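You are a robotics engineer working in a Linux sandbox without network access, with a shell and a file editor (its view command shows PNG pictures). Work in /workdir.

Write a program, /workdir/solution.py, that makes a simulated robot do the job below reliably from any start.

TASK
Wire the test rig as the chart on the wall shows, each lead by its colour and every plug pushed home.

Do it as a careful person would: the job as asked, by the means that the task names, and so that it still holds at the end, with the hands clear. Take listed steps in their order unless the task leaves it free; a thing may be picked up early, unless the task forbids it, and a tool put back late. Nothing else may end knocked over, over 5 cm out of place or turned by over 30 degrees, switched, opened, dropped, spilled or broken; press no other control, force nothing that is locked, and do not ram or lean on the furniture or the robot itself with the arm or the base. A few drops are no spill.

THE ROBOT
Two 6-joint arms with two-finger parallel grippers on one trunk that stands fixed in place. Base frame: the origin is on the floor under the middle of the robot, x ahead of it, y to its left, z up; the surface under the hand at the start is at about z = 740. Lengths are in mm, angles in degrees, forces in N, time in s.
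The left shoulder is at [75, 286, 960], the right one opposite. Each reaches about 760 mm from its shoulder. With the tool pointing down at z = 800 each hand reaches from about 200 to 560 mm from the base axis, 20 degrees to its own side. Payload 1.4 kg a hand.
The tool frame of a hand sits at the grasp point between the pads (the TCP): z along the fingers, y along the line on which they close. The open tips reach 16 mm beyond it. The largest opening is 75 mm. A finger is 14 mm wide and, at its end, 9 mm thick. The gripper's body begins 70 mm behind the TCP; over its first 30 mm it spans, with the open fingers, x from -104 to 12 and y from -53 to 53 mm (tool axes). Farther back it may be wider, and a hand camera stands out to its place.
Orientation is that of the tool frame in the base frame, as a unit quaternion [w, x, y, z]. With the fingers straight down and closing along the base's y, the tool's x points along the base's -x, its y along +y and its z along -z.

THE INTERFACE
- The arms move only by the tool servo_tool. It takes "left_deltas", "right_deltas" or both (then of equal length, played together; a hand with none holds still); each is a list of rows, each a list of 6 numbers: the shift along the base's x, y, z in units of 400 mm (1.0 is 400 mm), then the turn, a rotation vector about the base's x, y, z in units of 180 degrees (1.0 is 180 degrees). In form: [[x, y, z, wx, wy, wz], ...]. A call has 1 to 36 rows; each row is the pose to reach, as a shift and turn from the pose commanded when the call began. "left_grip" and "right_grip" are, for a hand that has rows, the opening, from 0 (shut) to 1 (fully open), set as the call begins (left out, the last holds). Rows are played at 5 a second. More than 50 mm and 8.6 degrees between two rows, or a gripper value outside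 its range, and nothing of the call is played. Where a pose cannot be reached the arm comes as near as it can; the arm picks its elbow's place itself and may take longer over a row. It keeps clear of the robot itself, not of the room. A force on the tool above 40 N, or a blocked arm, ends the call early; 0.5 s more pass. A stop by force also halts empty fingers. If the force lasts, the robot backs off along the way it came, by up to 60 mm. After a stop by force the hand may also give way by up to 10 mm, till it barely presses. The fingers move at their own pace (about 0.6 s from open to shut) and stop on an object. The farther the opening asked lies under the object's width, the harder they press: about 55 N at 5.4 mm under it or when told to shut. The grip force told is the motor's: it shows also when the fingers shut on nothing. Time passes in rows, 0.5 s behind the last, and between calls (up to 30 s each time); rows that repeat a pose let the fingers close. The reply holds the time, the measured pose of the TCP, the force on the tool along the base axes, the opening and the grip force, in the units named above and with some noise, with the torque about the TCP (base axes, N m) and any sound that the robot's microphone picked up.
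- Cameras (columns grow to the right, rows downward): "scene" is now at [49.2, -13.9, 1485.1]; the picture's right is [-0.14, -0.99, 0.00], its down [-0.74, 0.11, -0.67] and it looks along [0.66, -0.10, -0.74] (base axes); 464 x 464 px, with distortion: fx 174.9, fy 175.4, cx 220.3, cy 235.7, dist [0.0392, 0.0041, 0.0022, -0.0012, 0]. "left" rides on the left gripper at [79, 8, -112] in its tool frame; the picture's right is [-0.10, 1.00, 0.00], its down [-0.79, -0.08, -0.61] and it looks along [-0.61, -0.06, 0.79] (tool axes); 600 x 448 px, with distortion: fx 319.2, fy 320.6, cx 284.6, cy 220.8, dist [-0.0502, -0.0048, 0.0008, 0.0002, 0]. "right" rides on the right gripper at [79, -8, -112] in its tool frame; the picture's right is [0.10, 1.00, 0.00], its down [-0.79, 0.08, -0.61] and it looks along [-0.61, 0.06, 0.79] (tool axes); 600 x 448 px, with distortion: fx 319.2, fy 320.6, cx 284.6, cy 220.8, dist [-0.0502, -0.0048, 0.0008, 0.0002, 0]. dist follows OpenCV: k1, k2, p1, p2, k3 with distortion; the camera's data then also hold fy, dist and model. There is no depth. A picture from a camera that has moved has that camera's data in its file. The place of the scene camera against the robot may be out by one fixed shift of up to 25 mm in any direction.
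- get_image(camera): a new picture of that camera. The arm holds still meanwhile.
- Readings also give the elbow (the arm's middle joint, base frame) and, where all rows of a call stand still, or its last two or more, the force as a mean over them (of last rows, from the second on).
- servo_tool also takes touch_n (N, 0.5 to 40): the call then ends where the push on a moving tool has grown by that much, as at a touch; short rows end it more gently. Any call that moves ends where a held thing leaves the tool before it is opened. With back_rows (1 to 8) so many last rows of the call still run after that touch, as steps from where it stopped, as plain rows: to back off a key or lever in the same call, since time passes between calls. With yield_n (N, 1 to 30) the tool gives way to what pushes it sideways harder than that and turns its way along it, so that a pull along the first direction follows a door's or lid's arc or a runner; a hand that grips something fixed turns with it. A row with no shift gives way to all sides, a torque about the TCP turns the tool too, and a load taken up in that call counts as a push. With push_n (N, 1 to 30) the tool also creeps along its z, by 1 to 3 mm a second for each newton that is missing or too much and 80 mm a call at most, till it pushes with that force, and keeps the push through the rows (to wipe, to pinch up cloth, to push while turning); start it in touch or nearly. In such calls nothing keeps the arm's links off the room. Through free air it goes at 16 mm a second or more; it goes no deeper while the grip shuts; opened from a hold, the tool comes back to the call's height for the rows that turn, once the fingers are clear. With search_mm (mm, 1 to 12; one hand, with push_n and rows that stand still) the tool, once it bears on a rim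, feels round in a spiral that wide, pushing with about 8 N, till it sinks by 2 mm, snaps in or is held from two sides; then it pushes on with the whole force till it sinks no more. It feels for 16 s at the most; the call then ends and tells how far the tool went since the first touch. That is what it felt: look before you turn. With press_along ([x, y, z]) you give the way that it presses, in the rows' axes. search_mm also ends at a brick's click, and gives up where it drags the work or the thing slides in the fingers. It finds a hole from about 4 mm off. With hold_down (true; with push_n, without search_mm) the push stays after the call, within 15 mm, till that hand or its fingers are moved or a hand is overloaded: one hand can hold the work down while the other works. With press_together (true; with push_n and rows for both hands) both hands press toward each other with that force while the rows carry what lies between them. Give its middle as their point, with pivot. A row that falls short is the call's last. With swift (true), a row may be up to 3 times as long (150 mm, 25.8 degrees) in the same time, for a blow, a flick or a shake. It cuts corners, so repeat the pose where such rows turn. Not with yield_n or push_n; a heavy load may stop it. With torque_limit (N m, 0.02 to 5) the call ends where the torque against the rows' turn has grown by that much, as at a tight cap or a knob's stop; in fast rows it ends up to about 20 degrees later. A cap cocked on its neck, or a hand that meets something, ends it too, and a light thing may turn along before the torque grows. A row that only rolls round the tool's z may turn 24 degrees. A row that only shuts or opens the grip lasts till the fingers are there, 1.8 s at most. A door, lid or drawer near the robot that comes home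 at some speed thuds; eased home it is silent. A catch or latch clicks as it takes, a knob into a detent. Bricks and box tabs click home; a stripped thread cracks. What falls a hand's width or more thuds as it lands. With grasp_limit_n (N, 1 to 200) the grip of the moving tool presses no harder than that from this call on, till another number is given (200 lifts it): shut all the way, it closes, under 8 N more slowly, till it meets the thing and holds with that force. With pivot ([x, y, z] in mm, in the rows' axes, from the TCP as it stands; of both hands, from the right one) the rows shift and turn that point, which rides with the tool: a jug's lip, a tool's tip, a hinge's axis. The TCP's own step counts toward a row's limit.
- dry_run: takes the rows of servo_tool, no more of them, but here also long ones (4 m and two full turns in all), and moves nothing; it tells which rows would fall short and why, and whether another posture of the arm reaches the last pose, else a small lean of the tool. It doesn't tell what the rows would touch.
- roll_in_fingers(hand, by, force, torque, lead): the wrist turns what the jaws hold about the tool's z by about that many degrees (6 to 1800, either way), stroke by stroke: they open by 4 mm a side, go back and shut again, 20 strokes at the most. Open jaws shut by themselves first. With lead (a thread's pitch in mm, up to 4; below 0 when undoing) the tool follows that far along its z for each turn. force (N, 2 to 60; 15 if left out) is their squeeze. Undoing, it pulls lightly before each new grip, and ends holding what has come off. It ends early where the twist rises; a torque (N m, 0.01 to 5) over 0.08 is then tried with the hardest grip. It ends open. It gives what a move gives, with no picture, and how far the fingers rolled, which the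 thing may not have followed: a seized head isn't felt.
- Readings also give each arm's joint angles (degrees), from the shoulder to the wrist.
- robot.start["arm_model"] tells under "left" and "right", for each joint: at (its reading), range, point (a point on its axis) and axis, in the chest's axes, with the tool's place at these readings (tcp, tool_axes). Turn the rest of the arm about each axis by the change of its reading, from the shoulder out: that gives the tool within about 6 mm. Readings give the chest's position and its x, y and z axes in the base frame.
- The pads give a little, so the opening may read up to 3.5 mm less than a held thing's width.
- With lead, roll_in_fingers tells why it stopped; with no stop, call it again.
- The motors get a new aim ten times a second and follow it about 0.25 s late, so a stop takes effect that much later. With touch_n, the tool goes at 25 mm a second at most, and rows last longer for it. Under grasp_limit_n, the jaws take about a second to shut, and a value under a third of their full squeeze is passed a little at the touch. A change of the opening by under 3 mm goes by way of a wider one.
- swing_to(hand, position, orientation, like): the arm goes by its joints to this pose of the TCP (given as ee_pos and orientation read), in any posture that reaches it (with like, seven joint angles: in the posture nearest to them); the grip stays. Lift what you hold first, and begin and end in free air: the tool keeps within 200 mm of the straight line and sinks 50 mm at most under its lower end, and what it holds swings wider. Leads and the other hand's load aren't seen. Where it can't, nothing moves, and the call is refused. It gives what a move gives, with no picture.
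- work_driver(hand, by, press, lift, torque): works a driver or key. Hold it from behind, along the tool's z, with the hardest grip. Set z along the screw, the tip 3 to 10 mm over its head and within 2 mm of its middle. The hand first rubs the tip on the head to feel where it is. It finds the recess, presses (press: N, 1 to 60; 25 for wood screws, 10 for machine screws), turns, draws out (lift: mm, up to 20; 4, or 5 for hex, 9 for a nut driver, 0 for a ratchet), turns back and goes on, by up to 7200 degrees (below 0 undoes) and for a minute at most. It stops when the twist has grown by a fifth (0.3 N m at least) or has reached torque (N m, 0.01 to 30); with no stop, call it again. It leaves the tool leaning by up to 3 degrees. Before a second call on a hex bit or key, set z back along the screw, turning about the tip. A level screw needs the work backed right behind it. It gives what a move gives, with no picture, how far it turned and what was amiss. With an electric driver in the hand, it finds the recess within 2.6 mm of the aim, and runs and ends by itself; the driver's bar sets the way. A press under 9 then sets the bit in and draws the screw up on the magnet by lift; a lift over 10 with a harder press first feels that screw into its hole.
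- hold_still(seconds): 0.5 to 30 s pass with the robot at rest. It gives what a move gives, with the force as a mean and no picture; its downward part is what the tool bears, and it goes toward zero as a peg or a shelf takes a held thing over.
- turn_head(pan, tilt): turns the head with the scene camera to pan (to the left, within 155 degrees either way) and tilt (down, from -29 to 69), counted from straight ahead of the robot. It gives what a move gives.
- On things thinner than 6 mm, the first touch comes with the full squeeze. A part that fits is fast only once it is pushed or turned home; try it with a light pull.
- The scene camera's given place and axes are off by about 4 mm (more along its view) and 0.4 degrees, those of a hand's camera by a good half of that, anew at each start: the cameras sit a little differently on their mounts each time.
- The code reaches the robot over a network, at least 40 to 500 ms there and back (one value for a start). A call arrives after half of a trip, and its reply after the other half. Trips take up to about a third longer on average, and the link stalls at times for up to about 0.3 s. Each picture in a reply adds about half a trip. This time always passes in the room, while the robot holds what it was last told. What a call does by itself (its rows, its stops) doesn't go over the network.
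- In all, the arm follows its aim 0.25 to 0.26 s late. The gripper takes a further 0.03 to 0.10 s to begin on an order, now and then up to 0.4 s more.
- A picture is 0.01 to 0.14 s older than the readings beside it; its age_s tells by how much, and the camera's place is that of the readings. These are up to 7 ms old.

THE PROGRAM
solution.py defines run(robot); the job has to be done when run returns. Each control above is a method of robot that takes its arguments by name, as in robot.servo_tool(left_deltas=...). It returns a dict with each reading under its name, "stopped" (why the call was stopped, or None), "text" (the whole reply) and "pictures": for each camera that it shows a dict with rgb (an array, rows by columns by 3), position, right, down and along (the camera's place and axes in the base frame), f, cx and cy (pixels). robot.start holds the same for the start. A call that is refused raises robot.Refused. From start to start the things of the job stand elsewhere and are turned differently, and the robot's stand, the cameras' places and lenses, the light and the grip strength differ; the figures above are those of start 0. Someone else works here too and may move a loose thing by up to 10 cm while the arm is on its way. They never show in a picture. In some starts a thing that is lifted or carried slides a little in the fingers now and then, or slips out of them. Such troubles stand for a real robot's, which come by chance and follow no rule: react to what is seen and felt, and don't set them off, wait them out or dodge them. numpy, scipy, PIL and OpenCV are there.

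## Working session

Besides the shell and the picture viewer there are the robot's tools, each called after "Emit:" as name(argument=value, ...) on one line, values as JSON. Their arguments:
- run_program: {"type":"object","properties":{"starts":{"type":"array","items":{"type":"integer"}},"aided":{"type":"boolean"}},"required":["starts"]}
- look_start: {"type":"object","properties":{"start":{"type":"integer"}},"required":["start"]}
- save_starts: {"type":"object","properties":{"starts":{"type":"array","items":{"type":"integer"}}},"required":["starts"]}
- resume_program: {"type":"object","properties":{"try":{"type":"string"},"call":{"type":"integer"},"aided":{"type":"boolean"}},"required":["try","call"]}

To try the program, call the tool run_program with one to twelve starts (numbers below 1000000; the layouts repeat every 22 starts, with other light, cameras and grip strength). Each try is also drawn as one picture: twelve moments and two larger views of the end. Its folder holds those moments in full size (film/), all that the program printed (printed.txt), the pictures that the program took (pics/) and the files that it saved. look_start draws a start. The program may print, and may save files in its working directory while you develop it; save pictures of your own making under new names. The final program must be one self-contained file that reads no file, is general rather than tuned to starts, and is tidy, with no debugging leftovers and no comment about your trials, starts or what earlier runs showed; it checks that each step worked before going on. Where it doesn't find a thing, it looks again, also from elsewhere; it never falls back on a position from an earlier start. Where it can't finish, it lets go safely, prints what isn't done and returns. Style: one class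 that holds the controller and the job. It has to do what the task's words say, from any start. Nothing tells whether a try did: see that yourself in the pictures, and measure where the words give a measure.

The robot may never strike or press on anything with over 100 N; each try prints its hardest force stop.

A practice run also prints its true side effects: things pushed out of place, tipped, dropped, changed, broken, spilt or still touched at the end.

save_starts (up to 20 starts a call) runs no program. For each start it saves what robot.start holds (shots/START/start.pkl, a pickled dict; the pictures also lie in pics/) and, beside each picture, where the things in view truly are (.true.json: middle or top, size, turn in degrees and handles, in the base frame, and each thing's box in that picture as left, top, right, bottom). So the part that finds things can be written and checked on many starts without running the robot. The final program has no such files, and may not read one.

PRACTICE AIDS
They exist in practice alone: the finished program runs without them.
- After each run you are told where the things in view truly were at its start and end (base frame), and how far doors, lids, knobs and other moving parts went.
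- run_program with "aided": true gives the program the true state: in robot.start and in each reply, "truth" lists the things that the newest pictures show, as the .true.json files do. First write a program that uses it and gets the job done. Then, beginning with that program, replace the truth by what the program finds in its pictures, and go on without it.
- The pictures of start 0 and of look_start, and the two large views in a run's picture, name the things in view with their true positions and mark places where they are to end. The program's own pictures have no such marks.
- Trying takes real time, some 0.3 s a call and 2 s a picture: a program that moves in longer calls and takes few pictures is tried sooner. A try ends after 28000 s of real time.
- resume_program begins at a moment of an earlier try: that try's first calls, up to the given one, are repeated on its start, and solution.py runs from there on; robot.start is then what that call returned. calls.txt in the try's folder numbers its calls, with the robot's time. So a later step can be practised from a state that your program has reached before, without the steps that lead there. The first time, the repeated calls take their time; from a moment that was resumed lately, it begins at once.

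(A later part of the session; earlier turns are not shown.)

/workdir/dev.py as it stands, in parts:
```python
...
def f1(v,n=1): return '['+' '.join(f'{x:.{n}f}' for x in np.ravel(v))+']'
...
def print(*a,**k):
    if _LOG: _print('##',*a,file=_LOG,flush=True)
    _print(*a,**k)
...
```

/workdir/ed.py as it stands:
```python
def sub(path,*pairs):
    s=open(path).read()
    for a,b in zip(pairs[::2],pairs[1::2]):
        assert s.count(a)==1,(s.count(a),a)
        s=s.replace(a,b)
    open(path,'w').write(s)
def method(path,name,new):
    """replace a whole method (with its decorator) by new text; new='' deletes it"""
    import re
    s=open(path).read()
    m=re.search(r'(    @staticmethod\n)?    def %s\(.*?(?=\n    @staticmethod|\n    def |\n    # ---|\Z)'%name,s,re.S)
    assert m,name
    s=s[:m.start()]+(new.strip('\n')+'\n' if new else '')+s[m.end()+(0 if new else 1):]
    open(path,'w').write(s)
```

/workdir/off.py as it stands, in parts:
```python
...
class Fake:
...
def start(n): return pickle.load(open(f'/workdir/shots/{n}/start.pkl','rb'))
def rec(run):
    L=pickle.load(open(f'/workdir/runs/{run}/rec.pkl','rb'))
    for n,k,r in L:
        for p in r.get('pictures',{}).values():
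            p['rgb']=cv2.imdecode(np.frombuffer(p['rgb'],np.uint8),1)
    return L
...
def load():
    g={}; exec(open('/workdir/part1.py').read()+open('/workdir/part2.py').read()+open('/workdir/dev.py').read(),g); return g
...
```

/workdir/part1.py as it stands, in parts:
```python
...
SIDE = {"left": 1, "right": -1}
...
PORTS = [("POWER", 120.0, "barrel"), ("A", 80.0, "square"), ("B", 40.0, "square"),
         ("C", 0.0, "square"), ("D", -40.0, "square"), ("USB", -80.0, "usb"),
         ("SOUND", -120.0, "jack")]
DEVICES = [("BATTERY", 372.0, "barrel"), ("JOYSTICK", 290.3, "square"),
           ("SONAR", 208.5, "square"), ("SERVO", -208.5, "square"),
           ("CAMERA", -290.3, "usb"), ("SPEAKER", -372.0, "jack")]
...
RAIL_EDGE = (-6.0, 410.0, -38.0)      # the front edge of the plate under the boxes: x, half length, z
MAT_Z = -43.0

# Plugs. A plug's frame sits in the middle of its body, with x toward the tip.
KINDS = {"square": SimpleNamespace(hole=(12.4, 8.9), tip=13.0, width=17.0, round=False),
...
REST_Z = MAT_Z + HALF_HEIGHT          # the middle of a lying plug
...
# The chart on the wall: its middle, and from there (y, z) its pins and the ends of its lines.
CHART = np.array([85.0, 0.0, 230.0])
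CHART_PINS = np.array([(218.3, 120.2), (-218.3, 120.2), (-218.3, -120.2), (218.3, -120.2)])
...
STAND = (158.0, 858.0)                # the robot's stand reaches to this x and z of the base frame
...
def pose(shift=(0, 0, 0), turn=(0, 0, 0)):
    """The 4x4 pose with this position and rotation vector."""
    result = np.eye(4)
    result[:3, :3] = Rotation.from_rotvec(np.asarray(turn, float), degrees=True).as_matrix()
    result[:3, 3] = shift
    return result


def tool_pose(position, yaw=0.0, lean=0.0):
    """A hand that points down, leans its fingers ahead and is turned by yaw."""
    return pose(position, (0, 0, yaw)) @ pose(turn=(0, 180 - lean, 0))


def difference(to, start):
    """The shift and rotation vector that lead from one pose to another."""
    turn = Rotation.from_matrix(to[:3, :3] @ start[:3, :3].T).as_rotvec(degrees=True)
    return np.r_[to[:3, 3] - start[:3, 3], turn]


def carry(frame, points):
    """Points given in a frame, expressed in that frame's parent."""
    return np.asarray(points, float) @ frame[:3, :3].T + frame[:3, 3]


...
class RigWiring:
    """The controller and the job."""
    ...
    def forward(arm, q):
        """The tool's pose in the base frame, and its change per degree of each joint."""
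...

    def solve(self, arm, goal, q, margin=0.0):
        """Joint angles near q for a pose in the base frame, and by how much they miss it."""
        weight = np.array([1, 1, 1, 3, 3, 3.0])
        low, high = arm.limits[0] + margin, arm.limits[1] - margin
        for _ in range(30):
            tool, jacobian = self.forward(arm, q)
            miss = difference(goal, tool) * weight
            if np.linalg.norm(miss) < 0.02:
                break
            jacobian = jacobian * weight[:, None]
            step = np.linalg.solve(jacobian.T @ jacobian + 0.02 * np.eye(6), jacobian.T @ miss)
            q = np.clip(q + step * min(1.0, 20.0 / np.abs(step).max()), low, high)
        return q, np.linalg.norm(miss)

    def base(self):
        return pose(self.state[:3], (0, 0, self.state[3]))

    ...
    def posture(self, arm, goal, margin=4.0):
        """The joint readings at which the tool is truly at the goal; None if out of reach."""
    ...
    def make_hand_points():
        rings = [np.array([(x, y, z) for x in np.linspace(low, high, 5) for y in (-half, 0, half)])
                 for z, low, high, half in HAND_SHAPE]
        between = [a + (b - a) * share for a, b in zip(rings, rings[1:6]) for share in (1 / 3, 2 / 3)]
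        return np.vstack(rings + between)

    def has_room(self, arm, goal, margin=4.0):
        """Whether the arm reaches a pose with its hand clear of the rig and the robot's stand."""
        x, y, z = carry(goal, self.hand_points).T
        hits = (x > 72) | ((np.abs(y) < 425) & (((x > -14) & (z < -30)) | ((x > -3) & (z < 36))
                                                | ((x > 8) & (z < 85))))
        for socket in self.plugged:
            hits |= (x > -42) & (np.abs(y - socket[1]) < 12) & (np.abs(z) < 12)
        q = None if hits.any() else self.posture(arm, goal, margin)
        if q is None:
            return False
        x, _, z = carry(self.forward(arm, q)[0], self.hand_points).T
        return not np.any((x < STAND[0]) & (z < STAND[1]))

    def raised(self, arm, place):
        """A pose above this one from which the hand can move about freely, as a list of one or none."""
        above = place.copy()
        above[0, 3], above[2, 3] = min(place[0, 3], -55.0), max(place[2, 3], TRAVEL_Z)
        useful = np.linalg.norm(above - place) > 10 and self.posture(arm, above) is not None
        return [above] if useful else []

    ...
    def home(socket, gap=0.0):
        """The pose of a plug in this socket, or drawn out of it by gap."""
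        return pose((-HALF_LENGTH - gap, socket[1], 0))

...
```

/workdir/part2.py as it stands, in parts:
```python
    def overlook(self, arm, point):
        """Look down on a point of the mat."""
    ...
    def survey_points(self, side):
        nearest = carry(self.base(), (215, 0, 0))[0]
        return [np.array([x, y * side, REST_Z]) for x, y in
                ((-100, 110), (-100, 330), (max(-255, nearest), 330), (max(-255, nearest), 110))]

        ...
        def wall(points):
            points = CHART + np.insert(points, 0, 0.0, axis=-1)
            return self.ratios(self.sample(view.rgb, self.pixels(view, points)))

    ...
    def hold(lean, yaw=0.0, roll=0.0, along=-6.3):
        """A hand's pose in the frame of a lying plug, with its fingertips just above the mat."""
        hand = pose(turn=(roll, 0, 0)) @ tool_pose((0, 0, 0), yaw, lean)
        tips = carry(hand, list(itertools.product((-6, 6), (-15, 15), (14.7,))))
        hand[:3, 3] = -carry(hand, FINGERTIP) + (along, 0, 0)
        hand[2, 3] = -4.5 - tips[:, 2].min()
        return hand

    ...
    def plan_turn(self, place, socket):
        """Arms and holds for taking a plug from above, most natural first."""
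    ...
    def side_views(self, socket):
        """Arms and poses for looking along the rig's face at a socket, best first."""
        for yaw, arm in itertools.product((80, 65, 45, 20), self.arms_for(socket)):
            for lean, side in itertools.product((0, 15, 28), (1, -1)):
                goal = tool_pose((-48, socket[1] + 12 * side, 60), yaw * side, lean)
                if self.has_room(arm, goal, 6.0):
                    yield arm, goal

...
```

```bash
cd /workdir && sed -n 300,574p part2.py; cat dev.py main_dev.py; cat lg.sh; cat off.py
```

```text
    # ----------------------------------------------------------- plugging in

    def tip(self, arm, socket):
        """Where the held plug's tip is, counted from the mouth of a socket."""
        place = self.tool(arm) @ arm.held.place
        return carry(place, (HALF_LENGTH + KINDS[socket[2]].tip, 0, 0)) - (0, socket[1], 0)

    def aim(self, arm, socket, depth, aside=(0, 0)):
        """The hand's pose that puts the held plug's tip this deep into a socket."""
        return pose((0, *aside)) @ self.home(socket, KINDS[socket[2]].tip - depth) @ inverse(arm.held.place)

    def push(self, arm, socket, shift, forces):
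        """Shift the hand as it is turned now, while it pushes the held plug toward a socket."""
        self.press(arm, pose(shift) @ self.tool(arm), np.array([0, socket[1], 0]), 10.0, forces)
        self.note("  push", max(forces), f1(self.tip(arm, socket)), self.truth(arm.held.colour, socket))  # dev

    def line_up(self, arm, socket, side):
        """Measure the socket and the held plug, and set its tip lightly on the face just above the socket."""
        self.go(arm, self.aim(arm, socket, -28, (0, -7)), speed=60.0)
        far = self.look(arm)
        if not (self.track_rig(arm, far, socket=socket) or self.track_rig(arm, far, (14, 9, 6, 4, 2, 2))):
            raise Trouble("the rig was lost from view")
        self.note("  rig", round(far.rig.share, 2), round(far.rig.matched), f1(far.start[1:3]), f1(far.rig.change))  # dev
        self.check_grip(arm)
        self.go(arm, self.aim(arm, socket, -5, (side, 3)), speed=50.0)
        near = self.look(arm)
        self.track_rig(arm, near, (3, 2, 2))
        self.note("  rig", round(near.rig.share, 2), round(near.rig.matched), f1(near.rig.change))  # dev
        if not self.measure_held(arm, near, far):
            raise Trouble("the %s plug does not sit right in the fingers" % arm.held.colour)
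        if np.any(np.abs(self.tip(arm, socket) - (-5, side, 3)) > (3.0, 3.5, 3.0)):
            self.note("  again", f1(self.tip(arm, socket)))  # dev
            self.go(arm, self.aim(arm, socket, -14, (side, 1)), self.aim(arm, socket, -5, (side, 3)), speed=50.0)
            self.track_rig(arm, self.look(arm), (3, 2, 2))
        self.note("  before", f1(self.tip(arm, socket)))  # dev
        self.trim(arm, socket, side, 1.0)
        depth, _, height = self.tip(arm, socket)
        self.push(arm, socket, (1 - depth, 0, 4.5 - height), (0.0, 0.0))
        self.trim(arm, socket, side, 0.4)
        self.note("  trimmed", f1(self.tip(arm, socket)), self.truth(arm.held.colour, socket))  # dev

    def trim(self, arm, socket, side, tolerance):
        """Take the tip sideways by the wrist's yaw joint alone, which moves most finely."""
        for _ in range(4):
            miss = side - self.tip(arm, socket)[1]
            if abs(miss) < tolerance:
                return
            turn = miss / self.levers(arm, np.array([0, socket[1], 0]))[1, WRIST_YAW]
            slack = FRICTION + PLAY - np.sign(turn) * (arm.aim - arm.link - arm.sag)
            aim = arm.aim.copy()
            aim[WRIST_YAW] += turn + np.sign(turn) * max(slack[WRIST_YAW], 0.0)
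            self.play(arm, np.linspace(arm.aim, aim, 5)[1:])

    def poke(self, arm, socket):
        """Press the tip on the face and advance. Gives how deep it seems to have gone into the socket.

        As the soft wrist gives way to the advance, the tip slides down across the socket.
        """
        self.push(arm, socket, (0, 0, 0), (0.0, 3.5))
        touch, _, height = self.tip(arm, socket)
        self.push(arm, socket, (max(11 - touch, 8), 0, -1 - height), (3.5, 3.5))
        return self.tip(arm, socket)[0] - min(touch, 1.0)

    def push_home(self, arm, socket, depth):
        """Push a held plug that is this deep in a socket all the way in, and let go of it.

        False, with the plug still in the hand, if it neither snaps nor goes that far.
        """
        length, mouth = KINDS[socket[2]].tip, self.tip(arm, socket)[0] - depth
        for force in (17.0, 24.0):
            try:
                self.push(arm, socket, (max(length + 2 - depth, 2.0), 0, 0),
                          (3.5, 7.0, *np.linspace(7.0, force, 4)[1:], force + 0.5, *np.linspace(force, 3.5, 4)))
            except Trouble as trouble:
                print("While pushing:", trouble)
            depth = self.tip(arm, socket)[0] - mouth
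            if self.snapped or depth < 4.0:
                break
        self.push(arm, socket, (0, 0, 0), (3.5, 0.0))
        if not self.snapped and depth < length - 3.0:
            return False
        self.plugged[socket] = arm.held.colour
        self.let_go(arm)
        self.go(arm, pose((-12, 0, 32)) @ self.tool(arm), speed=80.0)
        return True

    def insert(self, arm, socket):
        """Bring the held plug to its socket and push it home."""
        self.travel(arm, self.aim(arm, socket, -34, (0, -3)))
        for side in (0.0, 0.0, 1.0, -1.0, 2.0, -2.0):
            self.check_grip(arm)
            self.snapped = False
            self.line_up(arm, socket, side)
            depth = self.poke(arm, socket)
            if (self.snapped or depth > 2.8) and self.push_home(arm, socket, depth):
                return
        raise Trouble("the %s plug did not go into %s" % (arm.held.colour, socket[0]))

    def gap(self, view, socket):
        """How far the plug in a socket stands out from home. None if no plug is made out."""
        doubt = np.diag(np.array([2.0, 1.0, 1.0, 1.0, 1.5, 1.5]) ** 2)
        fits = []
        for gap in (0, 2, 4, 7, 10):
            place = inverse(view.camera) @ self.home(socket, gap)
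            fits.append(self.fit(view, place, lambda p: self.plug_edges(view, socket[2], p), place,
                                 doubt, (3, 2, 2), 0.7))
        best = max(fits, key=lambda fit: fit.share)
        place = view.camera @ best.place
        cover = self.cover(view, self.plugged[socket], socket[2], place)
        self.note("  gap", socket[0], [(round(float(-HALF_LENGTH - (view.camera @ f.place)[0, 3]), 1), round(float(f.share), 2)) for f in fits], "cover", round(cover, 2), "rig", round(view.rig.share, 2), self.truth(self.plugged[socket], socket))  # dev
        self.last_gap = best.share, cover, place  # dev
        return -HALF_LENGTH - place[0, 3] if best.share > 0.4 and cover > 0.25 else None

    def side_views(self, socket):
        """Arms and poses for looking along the rig's face at a socket, best first."""
        for yaw, arm in itertools.product((80, 65, 45, 20), self.arms_for(socket)):
            for lean, side in itertools.product((0, 15, 28), (1, -1)):
                goal = tool_pose((-48, socket[1] + 12 * side, 60), yaw * side, lean)
                if self.has_room(arm, goal, 6.0):
                    yield arm, goal

    def inspect(self, socket):
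        """Look at the plug in a socket, from more than one place if need be. Gives its gap."""
        for arm, goal in itertools.islice(self.side_views(socket), 3):
            self.travel(arm, goal, opening=0.0)
            view = self.look(arm)
            gap = self.gap(view, socket) if self.track_rig(arm, view, sideways=True) else None
            self.note("  inspect", socket[0], f1(difference(goal, tool_pose((0, 0, 0)))[3:], 0), round(view.rig.share, 2), round(view.rig.matched), f1(view.rig.change))  # dev
            if gap is not None:
                return gap
        return None

    def push_again(self, socket, gap):
        """Take hold of a plug that is in its socket but not home, and push."""
        place, hold = self.home(socket, gap), self.hold(48)
        arm = max(self.arms_for(socket), key=lambda arm: self.posture(arm, place @ hold) is not None)
        self.travel(arm, pose((-10, 0, 28)) @ place @ hold, opening=KINDS[socket[2]].width + 13)
        self.track_rig(arm, self.look(arm))
        self.go(arm, place @ hold, speed=40.0)
        self.shut_on(arm, place, self.plugged[socket], socket[2])
        self.snapped = False
        self.push(arm, socket, (0, 0, 0), (0.0, 3.5))
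        if not self.push_home(arm, socket, KINDS[socket[2]].tip - gap):
            self.let_go(arm)
            raise Trouble("the plug does not go in")

    # --------------------------------------------------------------- the job

    def fetch(self, colour, socket):
        """Get the plug for a socket into a hand, ready for plugging in. Gives that arm."""
        for _ in range(4):
            plug = self.find_plug(colour, socket)
            plan = self.plan_insertion(plug.place, socket)
            if plan:
                self.note("taking", colour, plan[0].hand, f1(difference(plan[1], tool_pose((0, 0, 0)))[3:], 0))  # dev
                self.pick_up(*plan, plug, colour, socket[2])
                return plan[0]
            self.turn_plug(plug, colour, socket)
        raise Trouble("the %s plug does not stay turned toward the rig" % colour)

    def connect(self, colour, socket):
        """Get a plug of this colour home in this socket."""
        self.snapped = False
        gap = self.inspect(socket) if socket in self.plugged else None
        if gap is None:
            self.plugged.pop(socket, None)
            self.insert(self.fetch(colour, socket), socket)
            gap = self.inspect(socket)
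        if gap is not None and gap > HOME_GAP:
            self.push_again(socket, gap)
            gap = self.inspect(socket)
        if not (self.snapped if gap is None else gap < MOST_GAP):
            raise Trouble("the plug is not home")
        self.seated.add(socket)

    def recover(self):
        """Lay down what the working hand holds, and take the hand up."""
        arm = self.busy
        try:
            if arm and arm.held and arm.opening > 6:
                place = self.tool(arm) @ arm.held.place
                if place[0, 3] > -50:
                    self.go(arm, pose((-25, 0, 0)) @ self.tool(arm), speed=40.0)
                self.lay_down(arm, pose((min(place[0, 3], -90), place[1, 3], REST_Z), (0, 0, heading(place))))
        except Trouble as trouble:
            print("While laying a plug down:", trouble)
        try:
            if arm:
                self.let_go(arm)
                self.go(arm, *self.raised(arm, self.tool(arm)) or [self.tool(arm)], speed=100.0)
        except Trouble as trouble:
            print("While taking the hand up:", trouble)

    def get_arm_ready(self, arm):
        """Measure a hand's camera against its fingers, and then the arm against the rig."""
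        side = SIDE[arm.hand]
        for x, y, z, lean in ((-200, 170, 150, 0), (-180, 260, 120, 10), (-150, 100, 120, 10)):
            self.travel(arm, tool_pose((x, y * side, z), 0, lean), opening=FULL_OPENING)
            if self.calibrate_mount(arm, self.look(arm)):
                break
        for x, y, z, lean in ((-150, 40, 150, 40), (-120, 20, 110, 40), (-170, 70, 170, 45), (-110, 0, 90, 35)):
            self.travel(arm, tool_pose((x, y * side, z), 0, lean), opening=0.0)
            if self.find_rig_from_hand(arm, self.look(arm)):
                arm.ready = True
                return
        raise Trouble("the %s hand's camera did not find the hub" % arm.hand)

    def get_ready(self):
        self.state[:4] = (-530, 80, -778, 0)
        for arm in self.arms.values():
            self.park(arm)
        self.find_rig_from_head()
        for arm in (self.arms["right"], self.arms["left"]):
            self.get_arm_ready(arm)
            self.study_chart(arm)
            self.survey(arm)
        if not self.leads:
            raise Trouble("the chart could not be read")
        self.note("base", f1(self.state[:4]), {c: [(f1(p.place[:2, 3], 0), round(heading(p.place)), round(p.score, 2)) for p in l] for c, l in self.loose.items()})  # dev

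    def unfinished(self):
        return [(colour, socket) for colour, sockets in self.leads.items()
                for socket in sockets if socket not in self.seated]

    def wire(self):
        """Side by side, the leads nearest to the rig first. What fails is tried again later."""
        nearness = {colour: np.mean([plug.place[0, 3] for plug in self.loose.get(colour, [])] or [-400])
                    for colour in self.leads}
        while True:
            due = [(self.failures[socket] // 2, -np.sign(self.leads[colour][0][1]), -nearness[colour],
                    socket in PORTS, colour, socket) for colour, socket in self.unfinished()
                   if self.failures[socket] < MOST_TRIES]
            if not due:
                return
            colour, socket = min(due)[-2:]
            self.mark(colour, socket)  # dev
            try:
                self.connect(colour, socket)
            except Trouble as trouble:
                print("%s plug for %s: %s" % (colour, socket[0], trouble))
                self.failures[socket] += 1
                self.recover()

    def check_all(self):
        """Look at all plugs once more, since a later lead may have tugged at an earlier one."""
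        wary, self.popped = self.popped, False
        for socket in sorted(self.seated, key=lambda socket: socket[1]):
            gap = self.inspect(socket)
            if wary if gap is None else gap > HOME_GAP:
                self.seated.discard(socket)

    def run(self):
        try:
            self.get_ready()
            self.wire()
            for _ in range(3):
                seated = len(self.seated)
                self.check_all()
                if len(self.seated) == seated:
                    break
                self.wire()
        except (Trouble, self.robot.Refused) as trouble:
            print("Stopped:", trouble)
            self.recover()
        try:
            if self.busy:
                self.park(self.busy)
        except (Trouble, self.robot.Refused) as trouble:
            print("While parking:", trouble)
        for colour, socket in self.unfinished():
            print("Not done: the %s plug is not home in %s" % (colour, socket[0]))
        if not self.leads:
            print("Not done: no lead is wired")
        elif not self.unfinished():
            print("All plugs are home.")


# ---- dev harness
import pickle as _pk, time as _time, traceback as _tb
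class Rec:
    def __init__(s,robot): s._r=robot; s.start=robot.start; s.Refused=robot.Refused; s.log=[]; s.n=0; s.pics=0; s.last={}; s.keep('start',{},robot.start)
    def keep(s,n,k,r):
        r=dict(r); r['pictures']={c:dict(p,rgb=cv2.imencode('.png',np.ascontiguousarray(p['rgb']))[1].tobytes()) for c,p in r.get('pictures',{}).items()}
        s.log.append((n,k,r))
    def __getattr__(s,n):
        f=getattr(s._r,n)
        def g(**k):
            r=f(**k); s.n+=1; s.pics+=n=='get_image'; s.keep(n,k,r); s.last=r
            if n=='servo_tool' and 'short' in r['text']: _print('   !!',[l for l in r['text'].split('\n') if 'short' in l],file=_LOG)
            return r
        return g
    def save(s): _pk.dump(s.log,open('rec.pkl','wb'))
def f1(v,n=1): return '['+' '.join(f'{x:.{n}f}' for x in np.ravel(v))+']'
_LOG=None; _print=print
def _note(self,*a): _print(f'{getattr(self.robot,"n",0):4d}/{getattr(self.robot,"pics",0)-1:3d}',*a,file=_LOG,flush=True)
def print(*a,**k):
    if _LOG: _print('##',*a,file=_LOG,flush=True)
    _print(*a,**k)
def _truth(self,colour,socket):
    T=[t for t in getattr(self.robot,'last',{}).get('truth',[]) if t['name']==colour+' plug']
    if not T: return ''
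    t=min(T,key=lambda t:np.linalg.norm(carry(self.base(),t['centre'])-(-13,socket[1],0)))
    return 'T'+f1(t['centre'],0)+f" {t['yaw']} {t['tilt']}"
def _snap(self):
    return _pk.dumps({k:v for k,v in self.__dict__.items() if k not in('robot','reply','rig_edges','hand_points','snaps')})
def _mark(self,colour,socket):
    self.note('=====',colour,socket[0],'clock',self.reply['clock'],'real',round(_time.time()-_T0))
    global _MARKS; _MARKS-=1
    if _MARKS<0: raise Trouble('dev limit')
_look=RigWiring.look
def _look2(self,arm):
    if hasattr(self.robot,'keep'): self.__dict__.setdefault('snaps',[]).append((self.robot.pics,_snap(self)))
    return _look(self,arm)
RigWiring.note=_note; RigWiring.truth=_truth; RigWiring.mark=_mark; RigWiring.look=_look2
_T0=_time.time(); _MARKS=22
def run(robot):
    global _LOG; _LOG=open('log.txt','w')
    globals()['MOST_TRIES']=4
    rec=Rec(robot); w=RigWiring(rec)
    try: w.run()
    except Exception: _tb.print_exc(); print(_tb.format_exc())
    finally: rec.save(); _pk.dump(w.__dict__.get('snaps'),open('snaps.pkl','wb')); print('clock',w.reply['clock'],'calls',rec.n,'pics',rec.pics,'real',round(_time.time()-_T0))
#!/bin/bash
# lg.sh RUN from to : the log between two pictures
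awk -F'/' -v a=$2 -v b=$3 '{split($2,p," "); if ($0 ~ /^ *[0-9]+\//) k=p[1]+0; if (k>=a && k<=b) print}' runs/$1/log.txt | cut -c1-${4:-140}
import pickle, numpy as np, cv2, importlib, sys
np.set_printoptions(precision=2,suppress=True,linewidth=170)
class Fake:
    class Refused(Exception): pass
    def __init__(s,start): s.start=start
def start(n): return pickle.load(open(f'/workdir/shots/{n}/start.pkl','rb'))
def rec(run):
    L=pickle.load(open(f'/workdir/runs/{run}/rec.pkl','rb'))
    for n,k,r in L:
        for p in r.get('pictures',{}).values():
            p['rgb']=cv2.imdecode(np.frombuffer(p['rgb'],np.uint8),1)
    return L
class Replay:
    """answers picture requests from a record, in order"""
    class Refused(Exception): pass
    def __init__(s,run):
        s.L=rec(run); s.start=s.L[0][2]; s.i=0
        s.pics=[i for i,(n,k,r) in enumerate(s.L) if n=='get_image']; s.k=0
    def turn_head(s,**k): pass
    def get_image(s,camera):
        i=s.pics[s.k]; s.k+=1; s.i=i
        assert s.L[i][1]['camera']==camera,(s.L[i][1],camera)
        return s.L[i][2]
    def sync(s,w,k=None):
        if k is not None: s.k=k
        i=s.pics[s.k]; c=s.L[i][1]['camera']
        for j in range(i,-1,-1):
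            if 'left_ee_pos' in s.L[j][2]: w.reply=s.L[j][2]; break
        for a in w.arms.values(): w.take_reply(a,w.reply)
        return w.arms.get(c)
def bgr(view,g=0.7): return np.ascontiguousarray((255*(view.rgb/255)**g).astype(np.uint8)[:,:,::-1])
def draw(w,view,pts=None,scale=2,flip=True,col=(0,255,255),im=None):
    if im is None: im=cv2.resize(bgr(view),None,fx=scale,fy=scale,interpolation=cv2.INTER_CUBIC)
    if pts is None: pts=w.rig_edges[:,:3]
    for u,v in w.pixels(view,pts):
        if abs(u)<2000 and abs(v)<2000: cv2.circle(im,(int((u+.5)*scale*8),int((v+.5)*scale*8)),6,col,-1,cv2.LINE_AA,3)
    return np.ascontiguousarray(im[::-1,::-1]) if flip else im
def load():
    g={}; exec(open('/workdir/part1.py').read()+open('/workdir/part2.py').read()+open('/workdir/dev.py').read(),g); return g
class Moment:
    """the controller as it was just before picture k of a run"""
    def __init__(s,run,g):
        s.L=pickle.load(open(f'/workdir/runs/{run}/rec.pkl','rb')); s.snaps=dict(pickle.load(open(f'/workdir/runs/{run}/snaps.pkl','rb'))); s.g=g
        s.pics=[i for i,(n,k,r) in enumerate(s.L) if n=='get_image']; s.start=s.L[0][2]
    def reply(s,k):
        r=dict(s.L[s.pics[k]][2]); r['pictures']={c:dict(p,rgb=cv2.imdecode(np.frombuffer(p['rgb'],np.uint8),1)) for c,p in r['pictures'].items()}; return r
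    def get_image(s,camera): s.last=s.reply(s.k); return s.last
    def at(s,k):
        if not hasattr(s,'w'): s.w=s.g['RigWiring'](Fake(s.start))
        w=s.w; w.__dict__.update(pickle.loads(s.snaps[k])); s.k=k; old(w); w.robot=SimpleNamespace(get_image=s.get_image,last=s.reply(k))
        a=w.arms[s.L[s.pics[k]][1]['camera']]; return w,a,w.look(a)
from types import SimpleNamespace

def old(w):
    for a in w.arms.values():
        if not hasattr(a,'link'):
            a.link=a.q; st=w.state.copy(); w.state[a.lasting]-=w.offset(a,a.q)-st[a.lasting]-st[a.passing]
```

```bash
cd /workdir && cat t34.py; cat s1.py; cat t36.py; cat t13.py; ls runs | tail -8; nproc
```

```text
# every stop: where the hand and the elbow were, and where it was going
from off import *
g=load(); globals().update(g)
for run in sys.argv[1:]:
    L=pickle.load(open(f'runs/{run}/rec.pkl','rb')); pic=-1; prev=None
    for i,(n,k,r) in enumerate(L):
        pic+=n=='get_image'
        if n=='servo_tool' and r['stopped']:
            h='left' if 'left_deltas' in k else 'right'; d=np.array(k[h+'_deltas'][-1])*np.repeat([400,180],3)
            def ypl(q):
                w,x,y,z=q; G=Rotation.from_quat([x,y,z,w]).as_matrix(); return f"yaw {np.degrees(np.arctan2(-G[0,1],G[1,1])):.0f} lean {np.degrees(np.arccos(-G[2,2])):.0f}"
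            print(run,i,pic,h,r['stopped'][10:70].split(';')[0],'| from',f1(prev[h+'_ee_pos'],0),ypl(prev[h+'_orientation']),'by',f1(d,0),'| at',f1(r[h+'_ee_pos'],0),ypl(r[h+'_orientation']),'elbow',f1(r[h+'_elbow'],0),'q',f1(r[h+'_joint angles'],0),'F',f1(r[h+'_ft_force'],0))
        if 'left_ee_pos' in r: prev=r
# one line for each attempt at a socket
import sys,re
for run in sys.argv[1:]:
    out=[]
    for l in open(f'runs/{run}/log.txt'):
        if '=====' in l: p=l.split(); k=re.search(r'/ *(\d+)',l)[1]; out.append(f"{k}:{l.split('=====')[1].split()[1][:4]} ")
        elif not out: continue
        elif 'turning' in l: out[-1]+='T'
        elif 'trimmed' in l: out[-1]+='p'
        elif 'heard' in l: out[-1]+={'snap':'!','pop':'<POP>','thud':'<THUD>'}.get(l.split()[-1],'<%s>'%l.split('heard')[1].strip())
        elif 'push 17.5' in l: out[-1]+='h'
        elif 'push 24.5' in l: out[-1]+='H'
        elif l.startswith('##') and 'clock' not in l and 'Not done' not in l: out[-1]+=' {'+re.sub(r'.*?: ','',l.strip(),count=1)[:45].replace('the ','')+'}'
    print(run,' | '.join(out))
# t36.py "[(run,[pics])]" : crops round the fingertips
from off import *
from tools import mont
ims=[]
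for run,ks in eval(sys.argv[1]):
  L=pickle.load(open(f'/workdir/runs/{run}/rec.pkl','rb')); P=[(k['camera'],r) for n,k,r in L if n=='get_image']
  for j in ks:
    c,r=P[j]; i=cv2.imdecode(np.frombuffer(r['pictures'][c]['rgb'],np.uint8),1)[:,:,::-1]
    i=np.ascontiguousarray((255*(i[::-1,::-1][140:380,150:450]/255)**.7).astype(np.uint8)); i=cv2.resize(i,None,fx=1.4,fy=1.4,interpolation=cv2.INTER_CUBIC); cv2.putText(i,run[4:]+' '+str(j),(5,20),0,.7,(0,255,255),2); ims.append(i)
cv2.imwrite('tmp/a.png',mont(ims,3))
from off import *
globals().update(load())
import json,glob,time
R=Replay('009_start0'); w=RigWiring(R); w.state[:4]=(-530,80,-778,0)
w.find_rig_from_head()
class X: pass
def look(k=None):
    a=R.sync(w,k); a.aim=a.q; return a,_look(w,a)
w.note=lambda *a:print(*a)
a,v=look(); w.calibrate_mount(a,v)
a,v=look(); print(w.find_rig_from_hand(a,v))
a,v=look(); leads=w.read_chart(v); print(leads)
rigs={0:(557,-100,1),3:(511,-165,2),5:(498,-168,-3),6:(479,-155,0),9:(560,-56,0),10:(457,-30,-1),13:(453,-98,-5),14:(455,-47,0),16:(466,-87,-3),18:(504,-129,2),20:(447,-58,-5),21:(578,-56,0),8:(521,-179,0),12:(553,-31,-2),17:(548,-119,0),2:(519,-122,2)}
for n,(x,y,yaw) in rigs.items():
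    w=RigWiring(Fake(start(n))); w.leads=leads; w.state[:4]=difference(inverse(pose((x,y,782.5),(0,0,yaw))),np.eye(4))[[0,1,2,5]]
    for a in w.arms.values(): a.ready=True
    T=json.load(open(glob.glob(f'shots/{n}/pics/*scene*.true.json')[0]))['things']
    print('layout',n)
    for c,(dev,port) in leads.items():
        P=[w.base()@pose(t['centre'],(0,0,t['yaw']+90)) for t in T if t['name']==c+' plug']
        if len(P)<2: continue
        if len(sys.argv)>1: dev,port=port,dev
        P=max(P,key=lambda p:p[1,3]*(dev[1]-port[1])); P[2,3]=REST_Z; t=time.time()
        plan=w.plan_insertion(P,dev)
        if plan: s=f'direct {plan[0].hand} {f1(difference(plan[1],tool_pose((0,0,0)))[3:],0)}'
        else:
            try:
                arm,hold,place=w.choose_turn(P,w.resting_places(c,dev),c,dev); s=f'turn {arm.hand} {f1(difference(hold,tool_pose((0,0,0)))[3:],0)} -> {f1(place[:2,3],0)} {heading(place):.0f}'
            except Trouble as e: s=str(e)
        print('  ',c,f1(P[:2,3],0),round(heading(P)),s,round(time.time()-t,1),'| port ok',[bool(w.plan_insertion(pose((-110,port[1],REST_Z),(0,0,-40*np.sign(port[1]))),port))])
022_start1
022_start4
023_start0
023_start10
023_start2
023_start3
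023_start4
023_start8
2
```

```bash
cd /workdir && python t34.py $(ls runs | grep ^023) 2>&1 | tail -30
```

```text
023_start10 35 14 right  row 17 (right hand): the arm was blocked (forearm on someth | from [245 -475 1005] yaw -5 lean 1 by [114 689 -208 40 -32 93] | at [439 -310 962] yaw 30 lean 16 elbow [193 -308 1200] q [-4 25 0 77 70 76 -32] F [-5 -5 -2]
023_start10 43 15 right  row 17 (right hand): the arm was blocked (forearm on someth | from [236 -476 998] yaw -5 lean 2 by [125 691 -203 40 -33 94] | at [437 -314 957] yaw 29 lean 16 elbow [194 -311 1197] q [-5 25 0 78 70 76 -33] F [-6 -7 0]
023_start10 589 173 left  row 13 (left hand): the arm was blocked | from [405 -29 851] yaw -76 lean 5 by [-154 501 155 1 -0 79] | at [409 202 948] yaw -50 lean 3 elbow [210 253 1189] q [18 32 0 72 80 88 -32] F [-2 -0 0]
023_start10 627 187 left  row 12 (left hand): the arm was blocked (forearm on somethi | from [259 477 1002] yaw 3 lean 4 by [149 -510 -155 -0 -1 -79] | at [416 354 972] yaw -27 lean 5 elbow [188 312 1201] q [-6 24 0 76 76 88 -33] F [5 1 4]
023_start2 378 112 left  row 20 (left hand): the arm was blocked | from [243 482 1002] yaw -1 lean 0 by [216 -522 -164 -11 -13 -81] | at [486 187 920] yaw -57 lean 9 elbow [255 246 1154] q [16 44 0 57 75 82 -41] F [6 -2 1]
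023_start3 85 28 right  row 20 (right hand): the arm was blocked (forearm on someth | from [239 -482 1001] yaw -0 lean 4 by [133 719 -167 42 -33 94] | at [489 -230 951] yaw 46 lean 17 elbow [244 -280 1164] q [7 38 0 59 74 75 -37] F [2 -0 1]
023_start3 93 29 right  row 21 (right hand): the arm was blocked | from [236 -475 1002] yaw -0 lean 3 by [137 716 -168 42 -33 95] | at [488 -229 959] yaw 47 lean 18 elbow [244 -276 1168] q [7 39 0 56 77 74 -38] F [-3 0 -0]
023_start3 395 115 right  row 21 (right hand): the arm was blocked (forearm on someth | from [238 -476 1004] yaw -0 lean 3 by [136 717 -168 41 -34 96] | at [494 -222 960] yaw 48 lean 19 elbow [246 -274 1166] q [7 39 0 56 76 74 -38] F [-2 -8 6]
023_start3 403 116 right  row 18 (right hand): the arm was blocked (forearm on someth | from [238 -477 1004] yaw 0 lean 3 by [138 720 -168 42 -33 95] | at [508 -261 952] yaw 44 lean 18 elbow [236 -287 1172] q [4 36 0 62 68 78 -38] F [-1 -0 1]
023_start3 472 141 left  row 19 (left hand): the arm was blocked | from [246 473 1007] yaw -0 lean 2 by [215 -599 -166 -20 -23 -78] | at [498 223 961] yaw -45 lean 15 elbow [242 267 1162] q [10 39 0 56 74 80 -34] F [-3 -3 -2]
023_start4 224 64 left  row 10 (left hand): the arm was blocked | from [461 -45 846] yaw -81 lean 16 by [-218 528 162 12 13 81] | at [487 193 926] yaw -55 lean 8 elbow [250 245 1155] q [16 42 0 58 74 85 -38] F [2 -0 0]
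023_start4 416 117 left  row 16 (left hand): the arm was blocked (forearm on somethi | from [242 486 1003] yaw -0 lean 1 by [212 -617 -161 -21 -24 -80] | at [498 292 955] yaw -38 lean 14 elbow [234 296 1174] q [2 35 0 63 70 82 -36] F [-1 1 0]
023_start8 266 78 left  row 10 (left hand): the arm was blocked | from [458 -49 849] yaw -79 lean 17 by [-201 532 162 12 12 78] | at [488 178 922] yaw -55 lean 9 elbow [242 239 1158] q [18 41 0 60 70 86 -37] F [-2 -0 -0]
023_start8 486 134 left  row 12 (left hand): the arm was blocked | from [455 -130 850] yaw -79 lean 30 by [-199 613 161 21 23 78] | at [498 140 924] yaw -54 lean 15 elbow [244 232 1154] q [20 42 0 59 66 83 -32] F [-5 2 -1]
```

```bash
cd /workdir && cat > tmp/e1.py <<'EOF'
from ed import *
method('part1.py','path','''    def front(self, tool):
        """How far toward the wall a hand with this pose (base frame) reaches, in the rig's frame."""
        return carry(self.base() @ tool, self.hand_points)[:, 0].max()

    def path(self, arm, start, end, speed):
        """Joint angles that ease the tool between two postures, straight but for keeping off the wall."""
        first, last = self.forward(arm, start)[0], self.forward(arm, end)[0]
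        span = difference(last, first)
        seconds = max(np.linalg.norm(span[:3]) / speed, np.abs(end - start).max() / (speed / 5))
        count = int(5 * seconds) + 2
        result, detour = [], np.zeros(6)
        for t in np.arange(1, count) / count:
            share = t * t * (3 - 2 * t)
            q = start + (end - start) * share
            goal = self.forward(arm, q)[0]
            goal[:3, 3] = first[:3, 3] + span[:3] * share
            allowed = max(self.front(first) * (1 - share) + self.front(last) * share, WALL_X - 40)
            goal[0, 3] -= max(self.front(goal) - allowed, 0.0)
            detour = self.solve(arm, goal, q + detour, 2.0, 0.5)[0] - q
            result.append(q + detour)
        return result + [end]
''')
sub('part1.py','''    def solve(self, arm, goal, q, margin=0.0):
        """Joint angles near q for a pose in the base frame, and by how much they miss it."""
        weight = np.array([1, 1, 1, 3, 3, 3.0])
''','''    def solve(self, arm, goal, q, margin=0.0, mm_per_degree=3.0):
        """Joint angles near q for a pose in the base frame, and by how much they miss it."""
        weight = np.repeat([1.0, mm_per_degree], 3)
''','''CHART = np.array([85.0, 0.0, 230.0])''','''CHART = np.array([WALL_X, 0.0, 230.0])''','''MAT_Z = -43.0
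''','''MAT_Z = -43.0
WALL_X = 85.0
''','hits = (x > 72) |','hits = (x > WALL_X - 13) |')
EOF
cp part1.py old/part1_023.py; cp part2.py old/part2_023.py; PYTHONPATH=. python tmp/e1.py && cat > t37.py <<'EOF'
# paths between typical poses: how near the hand comes to wall, rig and stand
from off import *
g=load(); globals().update(g)
import time
rng=np.random.default_rng(0)
for rx,ry in ((457.5,0),(457.5,-100),(507.5,-150),(557.5,-50)):
    w=RigWiring(Fake(start(0))); w.state[:4]=(-rx,-ry,-778,0)
    for hand,arm in w.arms.items():
        s=SIDE[hand]; P=[('park',w.base()@tool_pose((250,480*s,1000)))]*6
        for sock in PORTS+DEVICES:
            P+=[('side'+sock[0],p) for a,p in itertools.islice(w.side_views(sock),3) if a is arm]
            p=w.home(sock,45)@w.hold(45)
            if w.has_room(arm,p): P.append(('aim'+sock[0],p))
        for pt in w.survey_points(s):
            w.travel=lambda a,goal,opening=None:P.append(('over',goal)); w.look=lambda a:None; w.track_rig=lambda *a:None
            w.overlook(arm,pt)
        for k in range(20):
            pl=pose((rng.uniform(-280,-60),s*rng.uniform(-100,450),REST_Z),(0,0,rng.uniform(-180,180)))
            o=next(w.plan_turn(pl,PORTS[3-s]),None)
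            if o and o[0] is arm: P.append(('turn',pose((0,0,50))@pl@o[1]))
        P.append(('chart',tool_pose((-230,0,300),0,62)))
        P=[(n,p) for n,p in P if w.posture(arm,p) is not None]
        res=[]
        for k in range(150):
            (na,a),(nb,b)=[P[i] for i in rng.integers(len(P),size=2)]
            Q=[w.posture(arm,p) for p in [a,*w.raised(arm,a),*w.raised(arm,b),b]]
            path=[Q[0]]
            for q0,q1 in zip(Q,Q[1:]): path+=w.path(arm,q0,q1,200.)
            T=[w.forward(arm,q)[0] for q in path]; H=np.array([carry(w.base()@t,w.hand_points) for t in T]); B=np.array([carry(t,w.hand_points) for t in T])
            front=H[...,0].max(); e=max(H[0,:,0].max(),H[-1,:,0].max())
            over=H[...,2][(H[...,0]>-3)&(np.abs(H[...,1])<425)]; over=over.min() if len(over) else 999
            st=B[...,2][B[...,0]<STAND[0]]; st=st.min() if len(st) else 9999
            step=np.abs(np.diff(path,axis=0)).max(); acc=np.abs(np.diff(path,2,axis=0)).max() if len(path)>2 else 0
            rad=min(np.linalg.norm(t[:2,3]) for t in T)
            res.append((front-max(e,45),over,st,step,acc,rad,na,nb))
        print(rx,ry,hand,len(P))
        for i,(nm,sg) in enumerate((('front over',-1),('z over rig',1),('z over stand',1),('step',-1),('acc',-1),('radius',1))):
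            r=sorted(res,key=lambda r:sg*r[i])[:3]; print('   ',nm,[(round(x[i]),x[-2],x[-1]) for x in r])
EOF
time python t37.py
```

```text
457.5 0 left 63
    front over [(0, 'sideB', 'sideJOYSTICK'), (0, 'sideBATTERY', 'sideSONAR'), (0, 'sideBATTERY', 'sideSONAR')]
    z over rig [(88, 'sideBATTERY', 'sideSONAR'), (88, 'sideBATTERY', 'sideSONAR'), (88, 'sideB', 'sideJOYSTICK')]
    z over stand [(914, 'turn', 'aimJOYSTICK'), (914, 'turn', 'turn'), (914, 'turn', 'turn')]
    step [(13, 'turn', 'turn'), (13, 'park', 'turn'), (13, 'aimSERVO', 'turn')]
    acc [(6, 'aimPOWER', 'turn'), (6, 'turn', 'aimPOWER'), (5, 'aimBATTERY', 'sideC')]
    radius [(228, 'chart', 'sideA'), (228, 'aimD', 'chart'), (228, 'aimSONAR', 'chart')]
457.5 0 right 60
    front over [(0, 'sideD', 'sideSOUND'), (0, 'sideSOUND', 'sideCAMERA'), (0, 'sideSOUND', 'sideSERVO')]
    z over rig [(87, 'sideSOUND', 'sideCAMERA'), (88, 'sideCAMERA', 'sideCAMERA'), (88, 'sideSOUND', 'sideSERVO')]
    z over stand [(914, 'turn', 'aimPOWER'), (914, 'aimCAMERA', 'turn'), (915, 'turn', 'turn')]
    step [(16, 'chart', 'park'), (15, 'aimA', 'turn'), (14, 'aimSONAR', 'turn')]
    acc [(6, 'aimCAMERA', 'turn'), (6, 'chart', 'park'), (6, 'sideD', 'aimSPEAKER')]
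    radius [(204, 'turn', 'turn'), (204, 'sideSOUND', 'turn'), (204, 'sideSERVO', 'turn')]
457.5 -100 left 57
    front over [(0, 'sideBATTERY', 'sideBATTERY'), (0, 'sideA', 'sideJOYSTICK'), (0, 'sideBATTERY', 'sidePOWER')]
    z over rig [(88, 'sideBATTERY', 'sideBATTERY'), (88, 'sideJOYSTICK', 'sideJOYSTICK'), (89, 'sidePOWER', 'sideJOYSTICK')]
    z over stand [(914, 'sideB', 'turn'), (914, 'turn', 'aimPOWER'), (914, 'sideC', 'turn')]
    step [(14, 'turn', 'aimPOWER'), (13, 'turn', 'park'), (12, 'sideB', 'turn')]
    acc [(7, 'turn', 'aimPOWER'), (6, 'turn', 'turn'), (6, 'turn', 'aimJOYSTICK')]
    radius [(227, 'aimC', 'over'), (227, 'over', 'over'), (227, 'aimD', 'over')]
457.5 -100 right 65
    front over [(0, 'sideC', 'sideSPEAKER'), (0, 'sideSOUND', 'sideSERVO'), (0, 'sideCAMERA', 'sideSOUND')]
    z over rig [(87, 'sideC', 'sideSPEAKER'), (87, 'sideSOUND', 'sideSERVO'), (88, 'sideCAMERA', 'sideSPEAKER')]
    z over stand [(914, 'sideUSB', 'turn'), (914, 'aimA', 'turn'), (914, 'turn', 'turn')]
    step [(15, 'turn', 'chart'), (13, 'turn', 'aimA'), (13, 'over', 'chart')]
    acc [(7, 'aimJOYSTICK', 'chart'), (6, 'turn', 'aimB'), (6, 'aimJOYSTICK', 'aimSONAR')]
    radius [(217, 'turn', 'sideB'), (217, 'sideD', 'turn'), (217, 'turn', 'over')]
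507.5 -150 left 50
    front over [(0, 'sideB', 'sideBATTERY'), (0, 'sideA', 'sideBATTERY'), (0, 'sideBATTERY', 'sideJOYSTICK')]
    z over rig [(88, 'sideBATTERY', 'sideJOYSTICK'), (91, 'sideB', 'sideBATTERY'), (95, 'sideBATTERY', 'turn')]
    z over stand [(915, 'turn', 'over'), (915, 'turn', 'park'), (915, 'park', 'turn')]
    step [(16, 'aimD', 'park'), (14, 'turn', 'park'), (14, 'sideBATTERY', 'aimD')]
    acc [(13, 'aimD', 'park'), (7, 'turn', 'turn'), (6, 'aimD', 'turn')]
    radius [(245, 'sideB', 'turn'), (245, 'turn', 'turn'), (245, 'turn', 'over')]
507.5 -150 right 69
    front over [(0, 'sideSPEAKER', 'sideUSB'), (0, 'sideCAMERA', 'sideA'), (0, 'sideC', 'sideSOUND')]
    z over rig [(88, 'sideCAMERA', 'sideUSB'), (89, 'sideC', 'sideSOUND'), (89, 'sideCAMERA', 'sideSOUND')]
    z over stand [(987, 'chart', 'turn'), (1005, 'turn', 'chart'), (1018, 'chart', 'aimJOYSTICK')]
    step [(13, 'chart', 'turn'), (12, 'turn', 'aimA'), (11, 'park', 'turn')]
    acc [(6, 'turn', 'aimA'), (6, 'sideSPEAKER', 'over'), (6, 'sideSPEAKER', 'turn')]
    radius [(316, 'turn', 'chart'), (316, 'chart', 'turn'), (316, 'chart', 'over')]
557.5 -50 left 56
    front over [(1, 'sideA', 'sideSONAR'), (0, 'sideSONAR', 'sideJOYSTICK'), (0, 'sidePOWER', 'sideJOYSTICK')]
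    z over rig [(90, 'sideSONAR', 'sideJOYSTICK'), (90, 'sidePOWER', 'sideJOYSTICK'), (90, 'sideA', 'sideSONAR')]
    z over stand [(1076, 'park', 'chart'), (1098, 'turn', 'park'), (1098, 'turn', 'park')]
    step [(15, 'park', 'chart'), (13, 'sideC', 'park'), (13, 'aimJOYSTICK', 'turn')]
    acc [(11, 'sideA', 'sideSONAR'), (9, 'sidePOWER', 'sideJOYSTICK'), (6, 'turn', 'turn')]
    radius [(291, 'sideA', 'over'), (291, 'over', 'sideBATTERY'), (291, 'over', 'turn')]
557.5 -50 right 64
    front over [(0, 'sideSOUND', 'sideB'), (0, 'sideCAMERA', 'sideSPEAKER'), (0, 'sideD', 'sideSPEAKER')]
    z over rig [(89, 'sideSPEAKER', 'sideSERVO'), (89, 'sideSERVO', 'sideSPEAKER'), (90, 'sideSOUND', 'sideSOUND')]
    z over stand [(982, 'park', 'turn'), (1095, 'park', 'turn'), (1095, 'park', 'turn')]
    step [(12, 'turn', 'park'), (12, 'park', 'turn'), (12, 'park', 'turn')]
    acc [(9, 'turn', 'chart'), (8, 'sideSOUND', 'sideB'), (7, 'turn', 'turn')]
    radius [(287, 'aimSONAR', 'turn'), (287, 'turn', 'aimA'), (325, 'turn', 'over')]
real	1m34.106s
user	1m32.535s
sys	0m0.102s
```

```bash
cd /workdir && cat > t38.py <<'EOF'
# for every stop: how far ahead the commanded hand reached in the rows around the stop
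from off import *
import re
g=load(); globals().update(g)
RX={'0':557.5,'2':507.5,'3':507.5,'4':507.5,'8':507.5,'10':457.5}
hp=RigWiring.make_hand_points(); corners=np.array(list(itertools.product((-104,12),(-53,53),(-70,-100))))
for run in sys.argv[1:]:
    L=pickle.load(open(f'runs/{run}/rec.pkl','rb')); pic=-1; prev=None; rx=RX[run.split('start')[1]]
    for i,(n,k,r) in enumerate(L):
        if n=='servo_tool' and r['stopped']:
            h='left' if 'left_deltas' in k else 'right'; D=np.array(k[h+'_deltas'])*np.repeat([400,180],3)
            row=int(re.search(r'row (\d+)',r['stopped'])[1]); w,x,y,z=prev[h+'_orientation']; R=Rotation.from_quat([x,y,z,w]).as_matrix()
            T=[]
            for d in D:
                t=pose(np.array(prev[h+'_ee_pos'])+d[:3],d[3:]); t[:3,:3]=t[:3,:3]@R; T.append(t)
            print(run,row,len(D),f1([carry(t,hp)[:,0].max()-rx for t in T[row-6:row+1]],0),f1([carry(t,corners)[:,0].max()-rx for t in T[row-6:row+1]],0), r['stopped'][30:200])
        if 'left_ee_pos' in r: prev=r
EOF
python t38.py $(ls runs | grep ^023); grep -h "^.*base" runs/023*/log.txt | cut -c1-60; grep -h '!!' runs/023*/log.txt | head
```

```text
023_start10 17 36 [81 94 105 114 120 124 125] [92 106 118 127 134 139 140] : the arm was blocked (forearm on something outside); the commanded pose is now the measured one
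023_start10 17 36 [80 93 105 115 121 125 127] [91 105 118 128 136 140 142] : the arm was blocked (forearm on something outside); the commanded pose is now the measured one
023_start10 13 25 [47 71 91 87 78 65 48] [62 86 106 101 91 78 60]  the arm was blocked; the commanded pose is now the measured one
023_start10 12 26 [-16 21 56 70 83 92 99] [-6 31 66 82 95 105 113]  the arm was blocked (forearm on something outside); the commanded pose is now the measured one
023_start2 20 28 [68 71 72 70 66 42 13] [83 87 88 86 82 58 30]  the arm was blocked; the commanded pose is now the measured one
023_start3 20 36 [77 86 93 97 97 95 90] [91 101 108 112 113 111 107] : the arm was blocked (forearm on something outside); the commanded pose is now the measured one
023_start3 21 36 [85 92 96 97 95 90 82] [100 107 111 112 111 106 99] : the arm was blocked; the commanded pose is now the measured one
023_start3 21 36 [86 92 96 97 94 89 82] [100 107 111 112 111 106 98] : the arm was blocked (forearm on something outside); the commanded pose is now the measured one
023_start3 18 36 [52 66 78 87 93 97 98] [65 79 91 101 108 112 114] : the arm was blocked (forearm on something outside); the commanded pose is now the measured one
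023_start3 19 31 [79 87 93 97 98 96 92] [92 101 108 112 113 111 107]  the arm was blocked; the commanded pose is now the measured one
023_start4 10 24 [44 69 74 75 73 66 55] [61 85 90 91 87 80 68]  the arm was blocked; the commanded pose is now the measured one
023_start4 16 32 [43 58 71 81 89 95 98] [55 70 84 95 104 110 113]  the arm was blocked (forearm on something outside); the commanded pose is now the measured one
023_start8 10 24 [41 65 70 73 71 65 55] [57 81 86 88 86 79 69]  the arm was blocked; the commanded pose is now the measured one
023_start8 12 28 [76 84 89 91 90 85 76] [92 100 105 107 105 99 90]  the arm was blocked; the commanded pose is now the measured one
  30/ 13 base [-557.8 100.3 -780.8 -1.1] {'red': [('[-206 52
  31/ 13 base [-454.3 51.7 -780.4 -1.2] {'red': [('[-208 412
  31/ 13 base [-503.2 99.2 -781.5 0.9] {'red': [('[-257 47]'
  31/ 13 base [-514.3 150.0 -783.6 -0.4] {'red': [('[-203 -4
  31/ 13 base [-500.0 150.2 -780.5 0.8] {'red': [('[-183 43]
  31/ 13 base [-505.0 150.6 -781.9 -1.2] {'red': [('[-268 31
```

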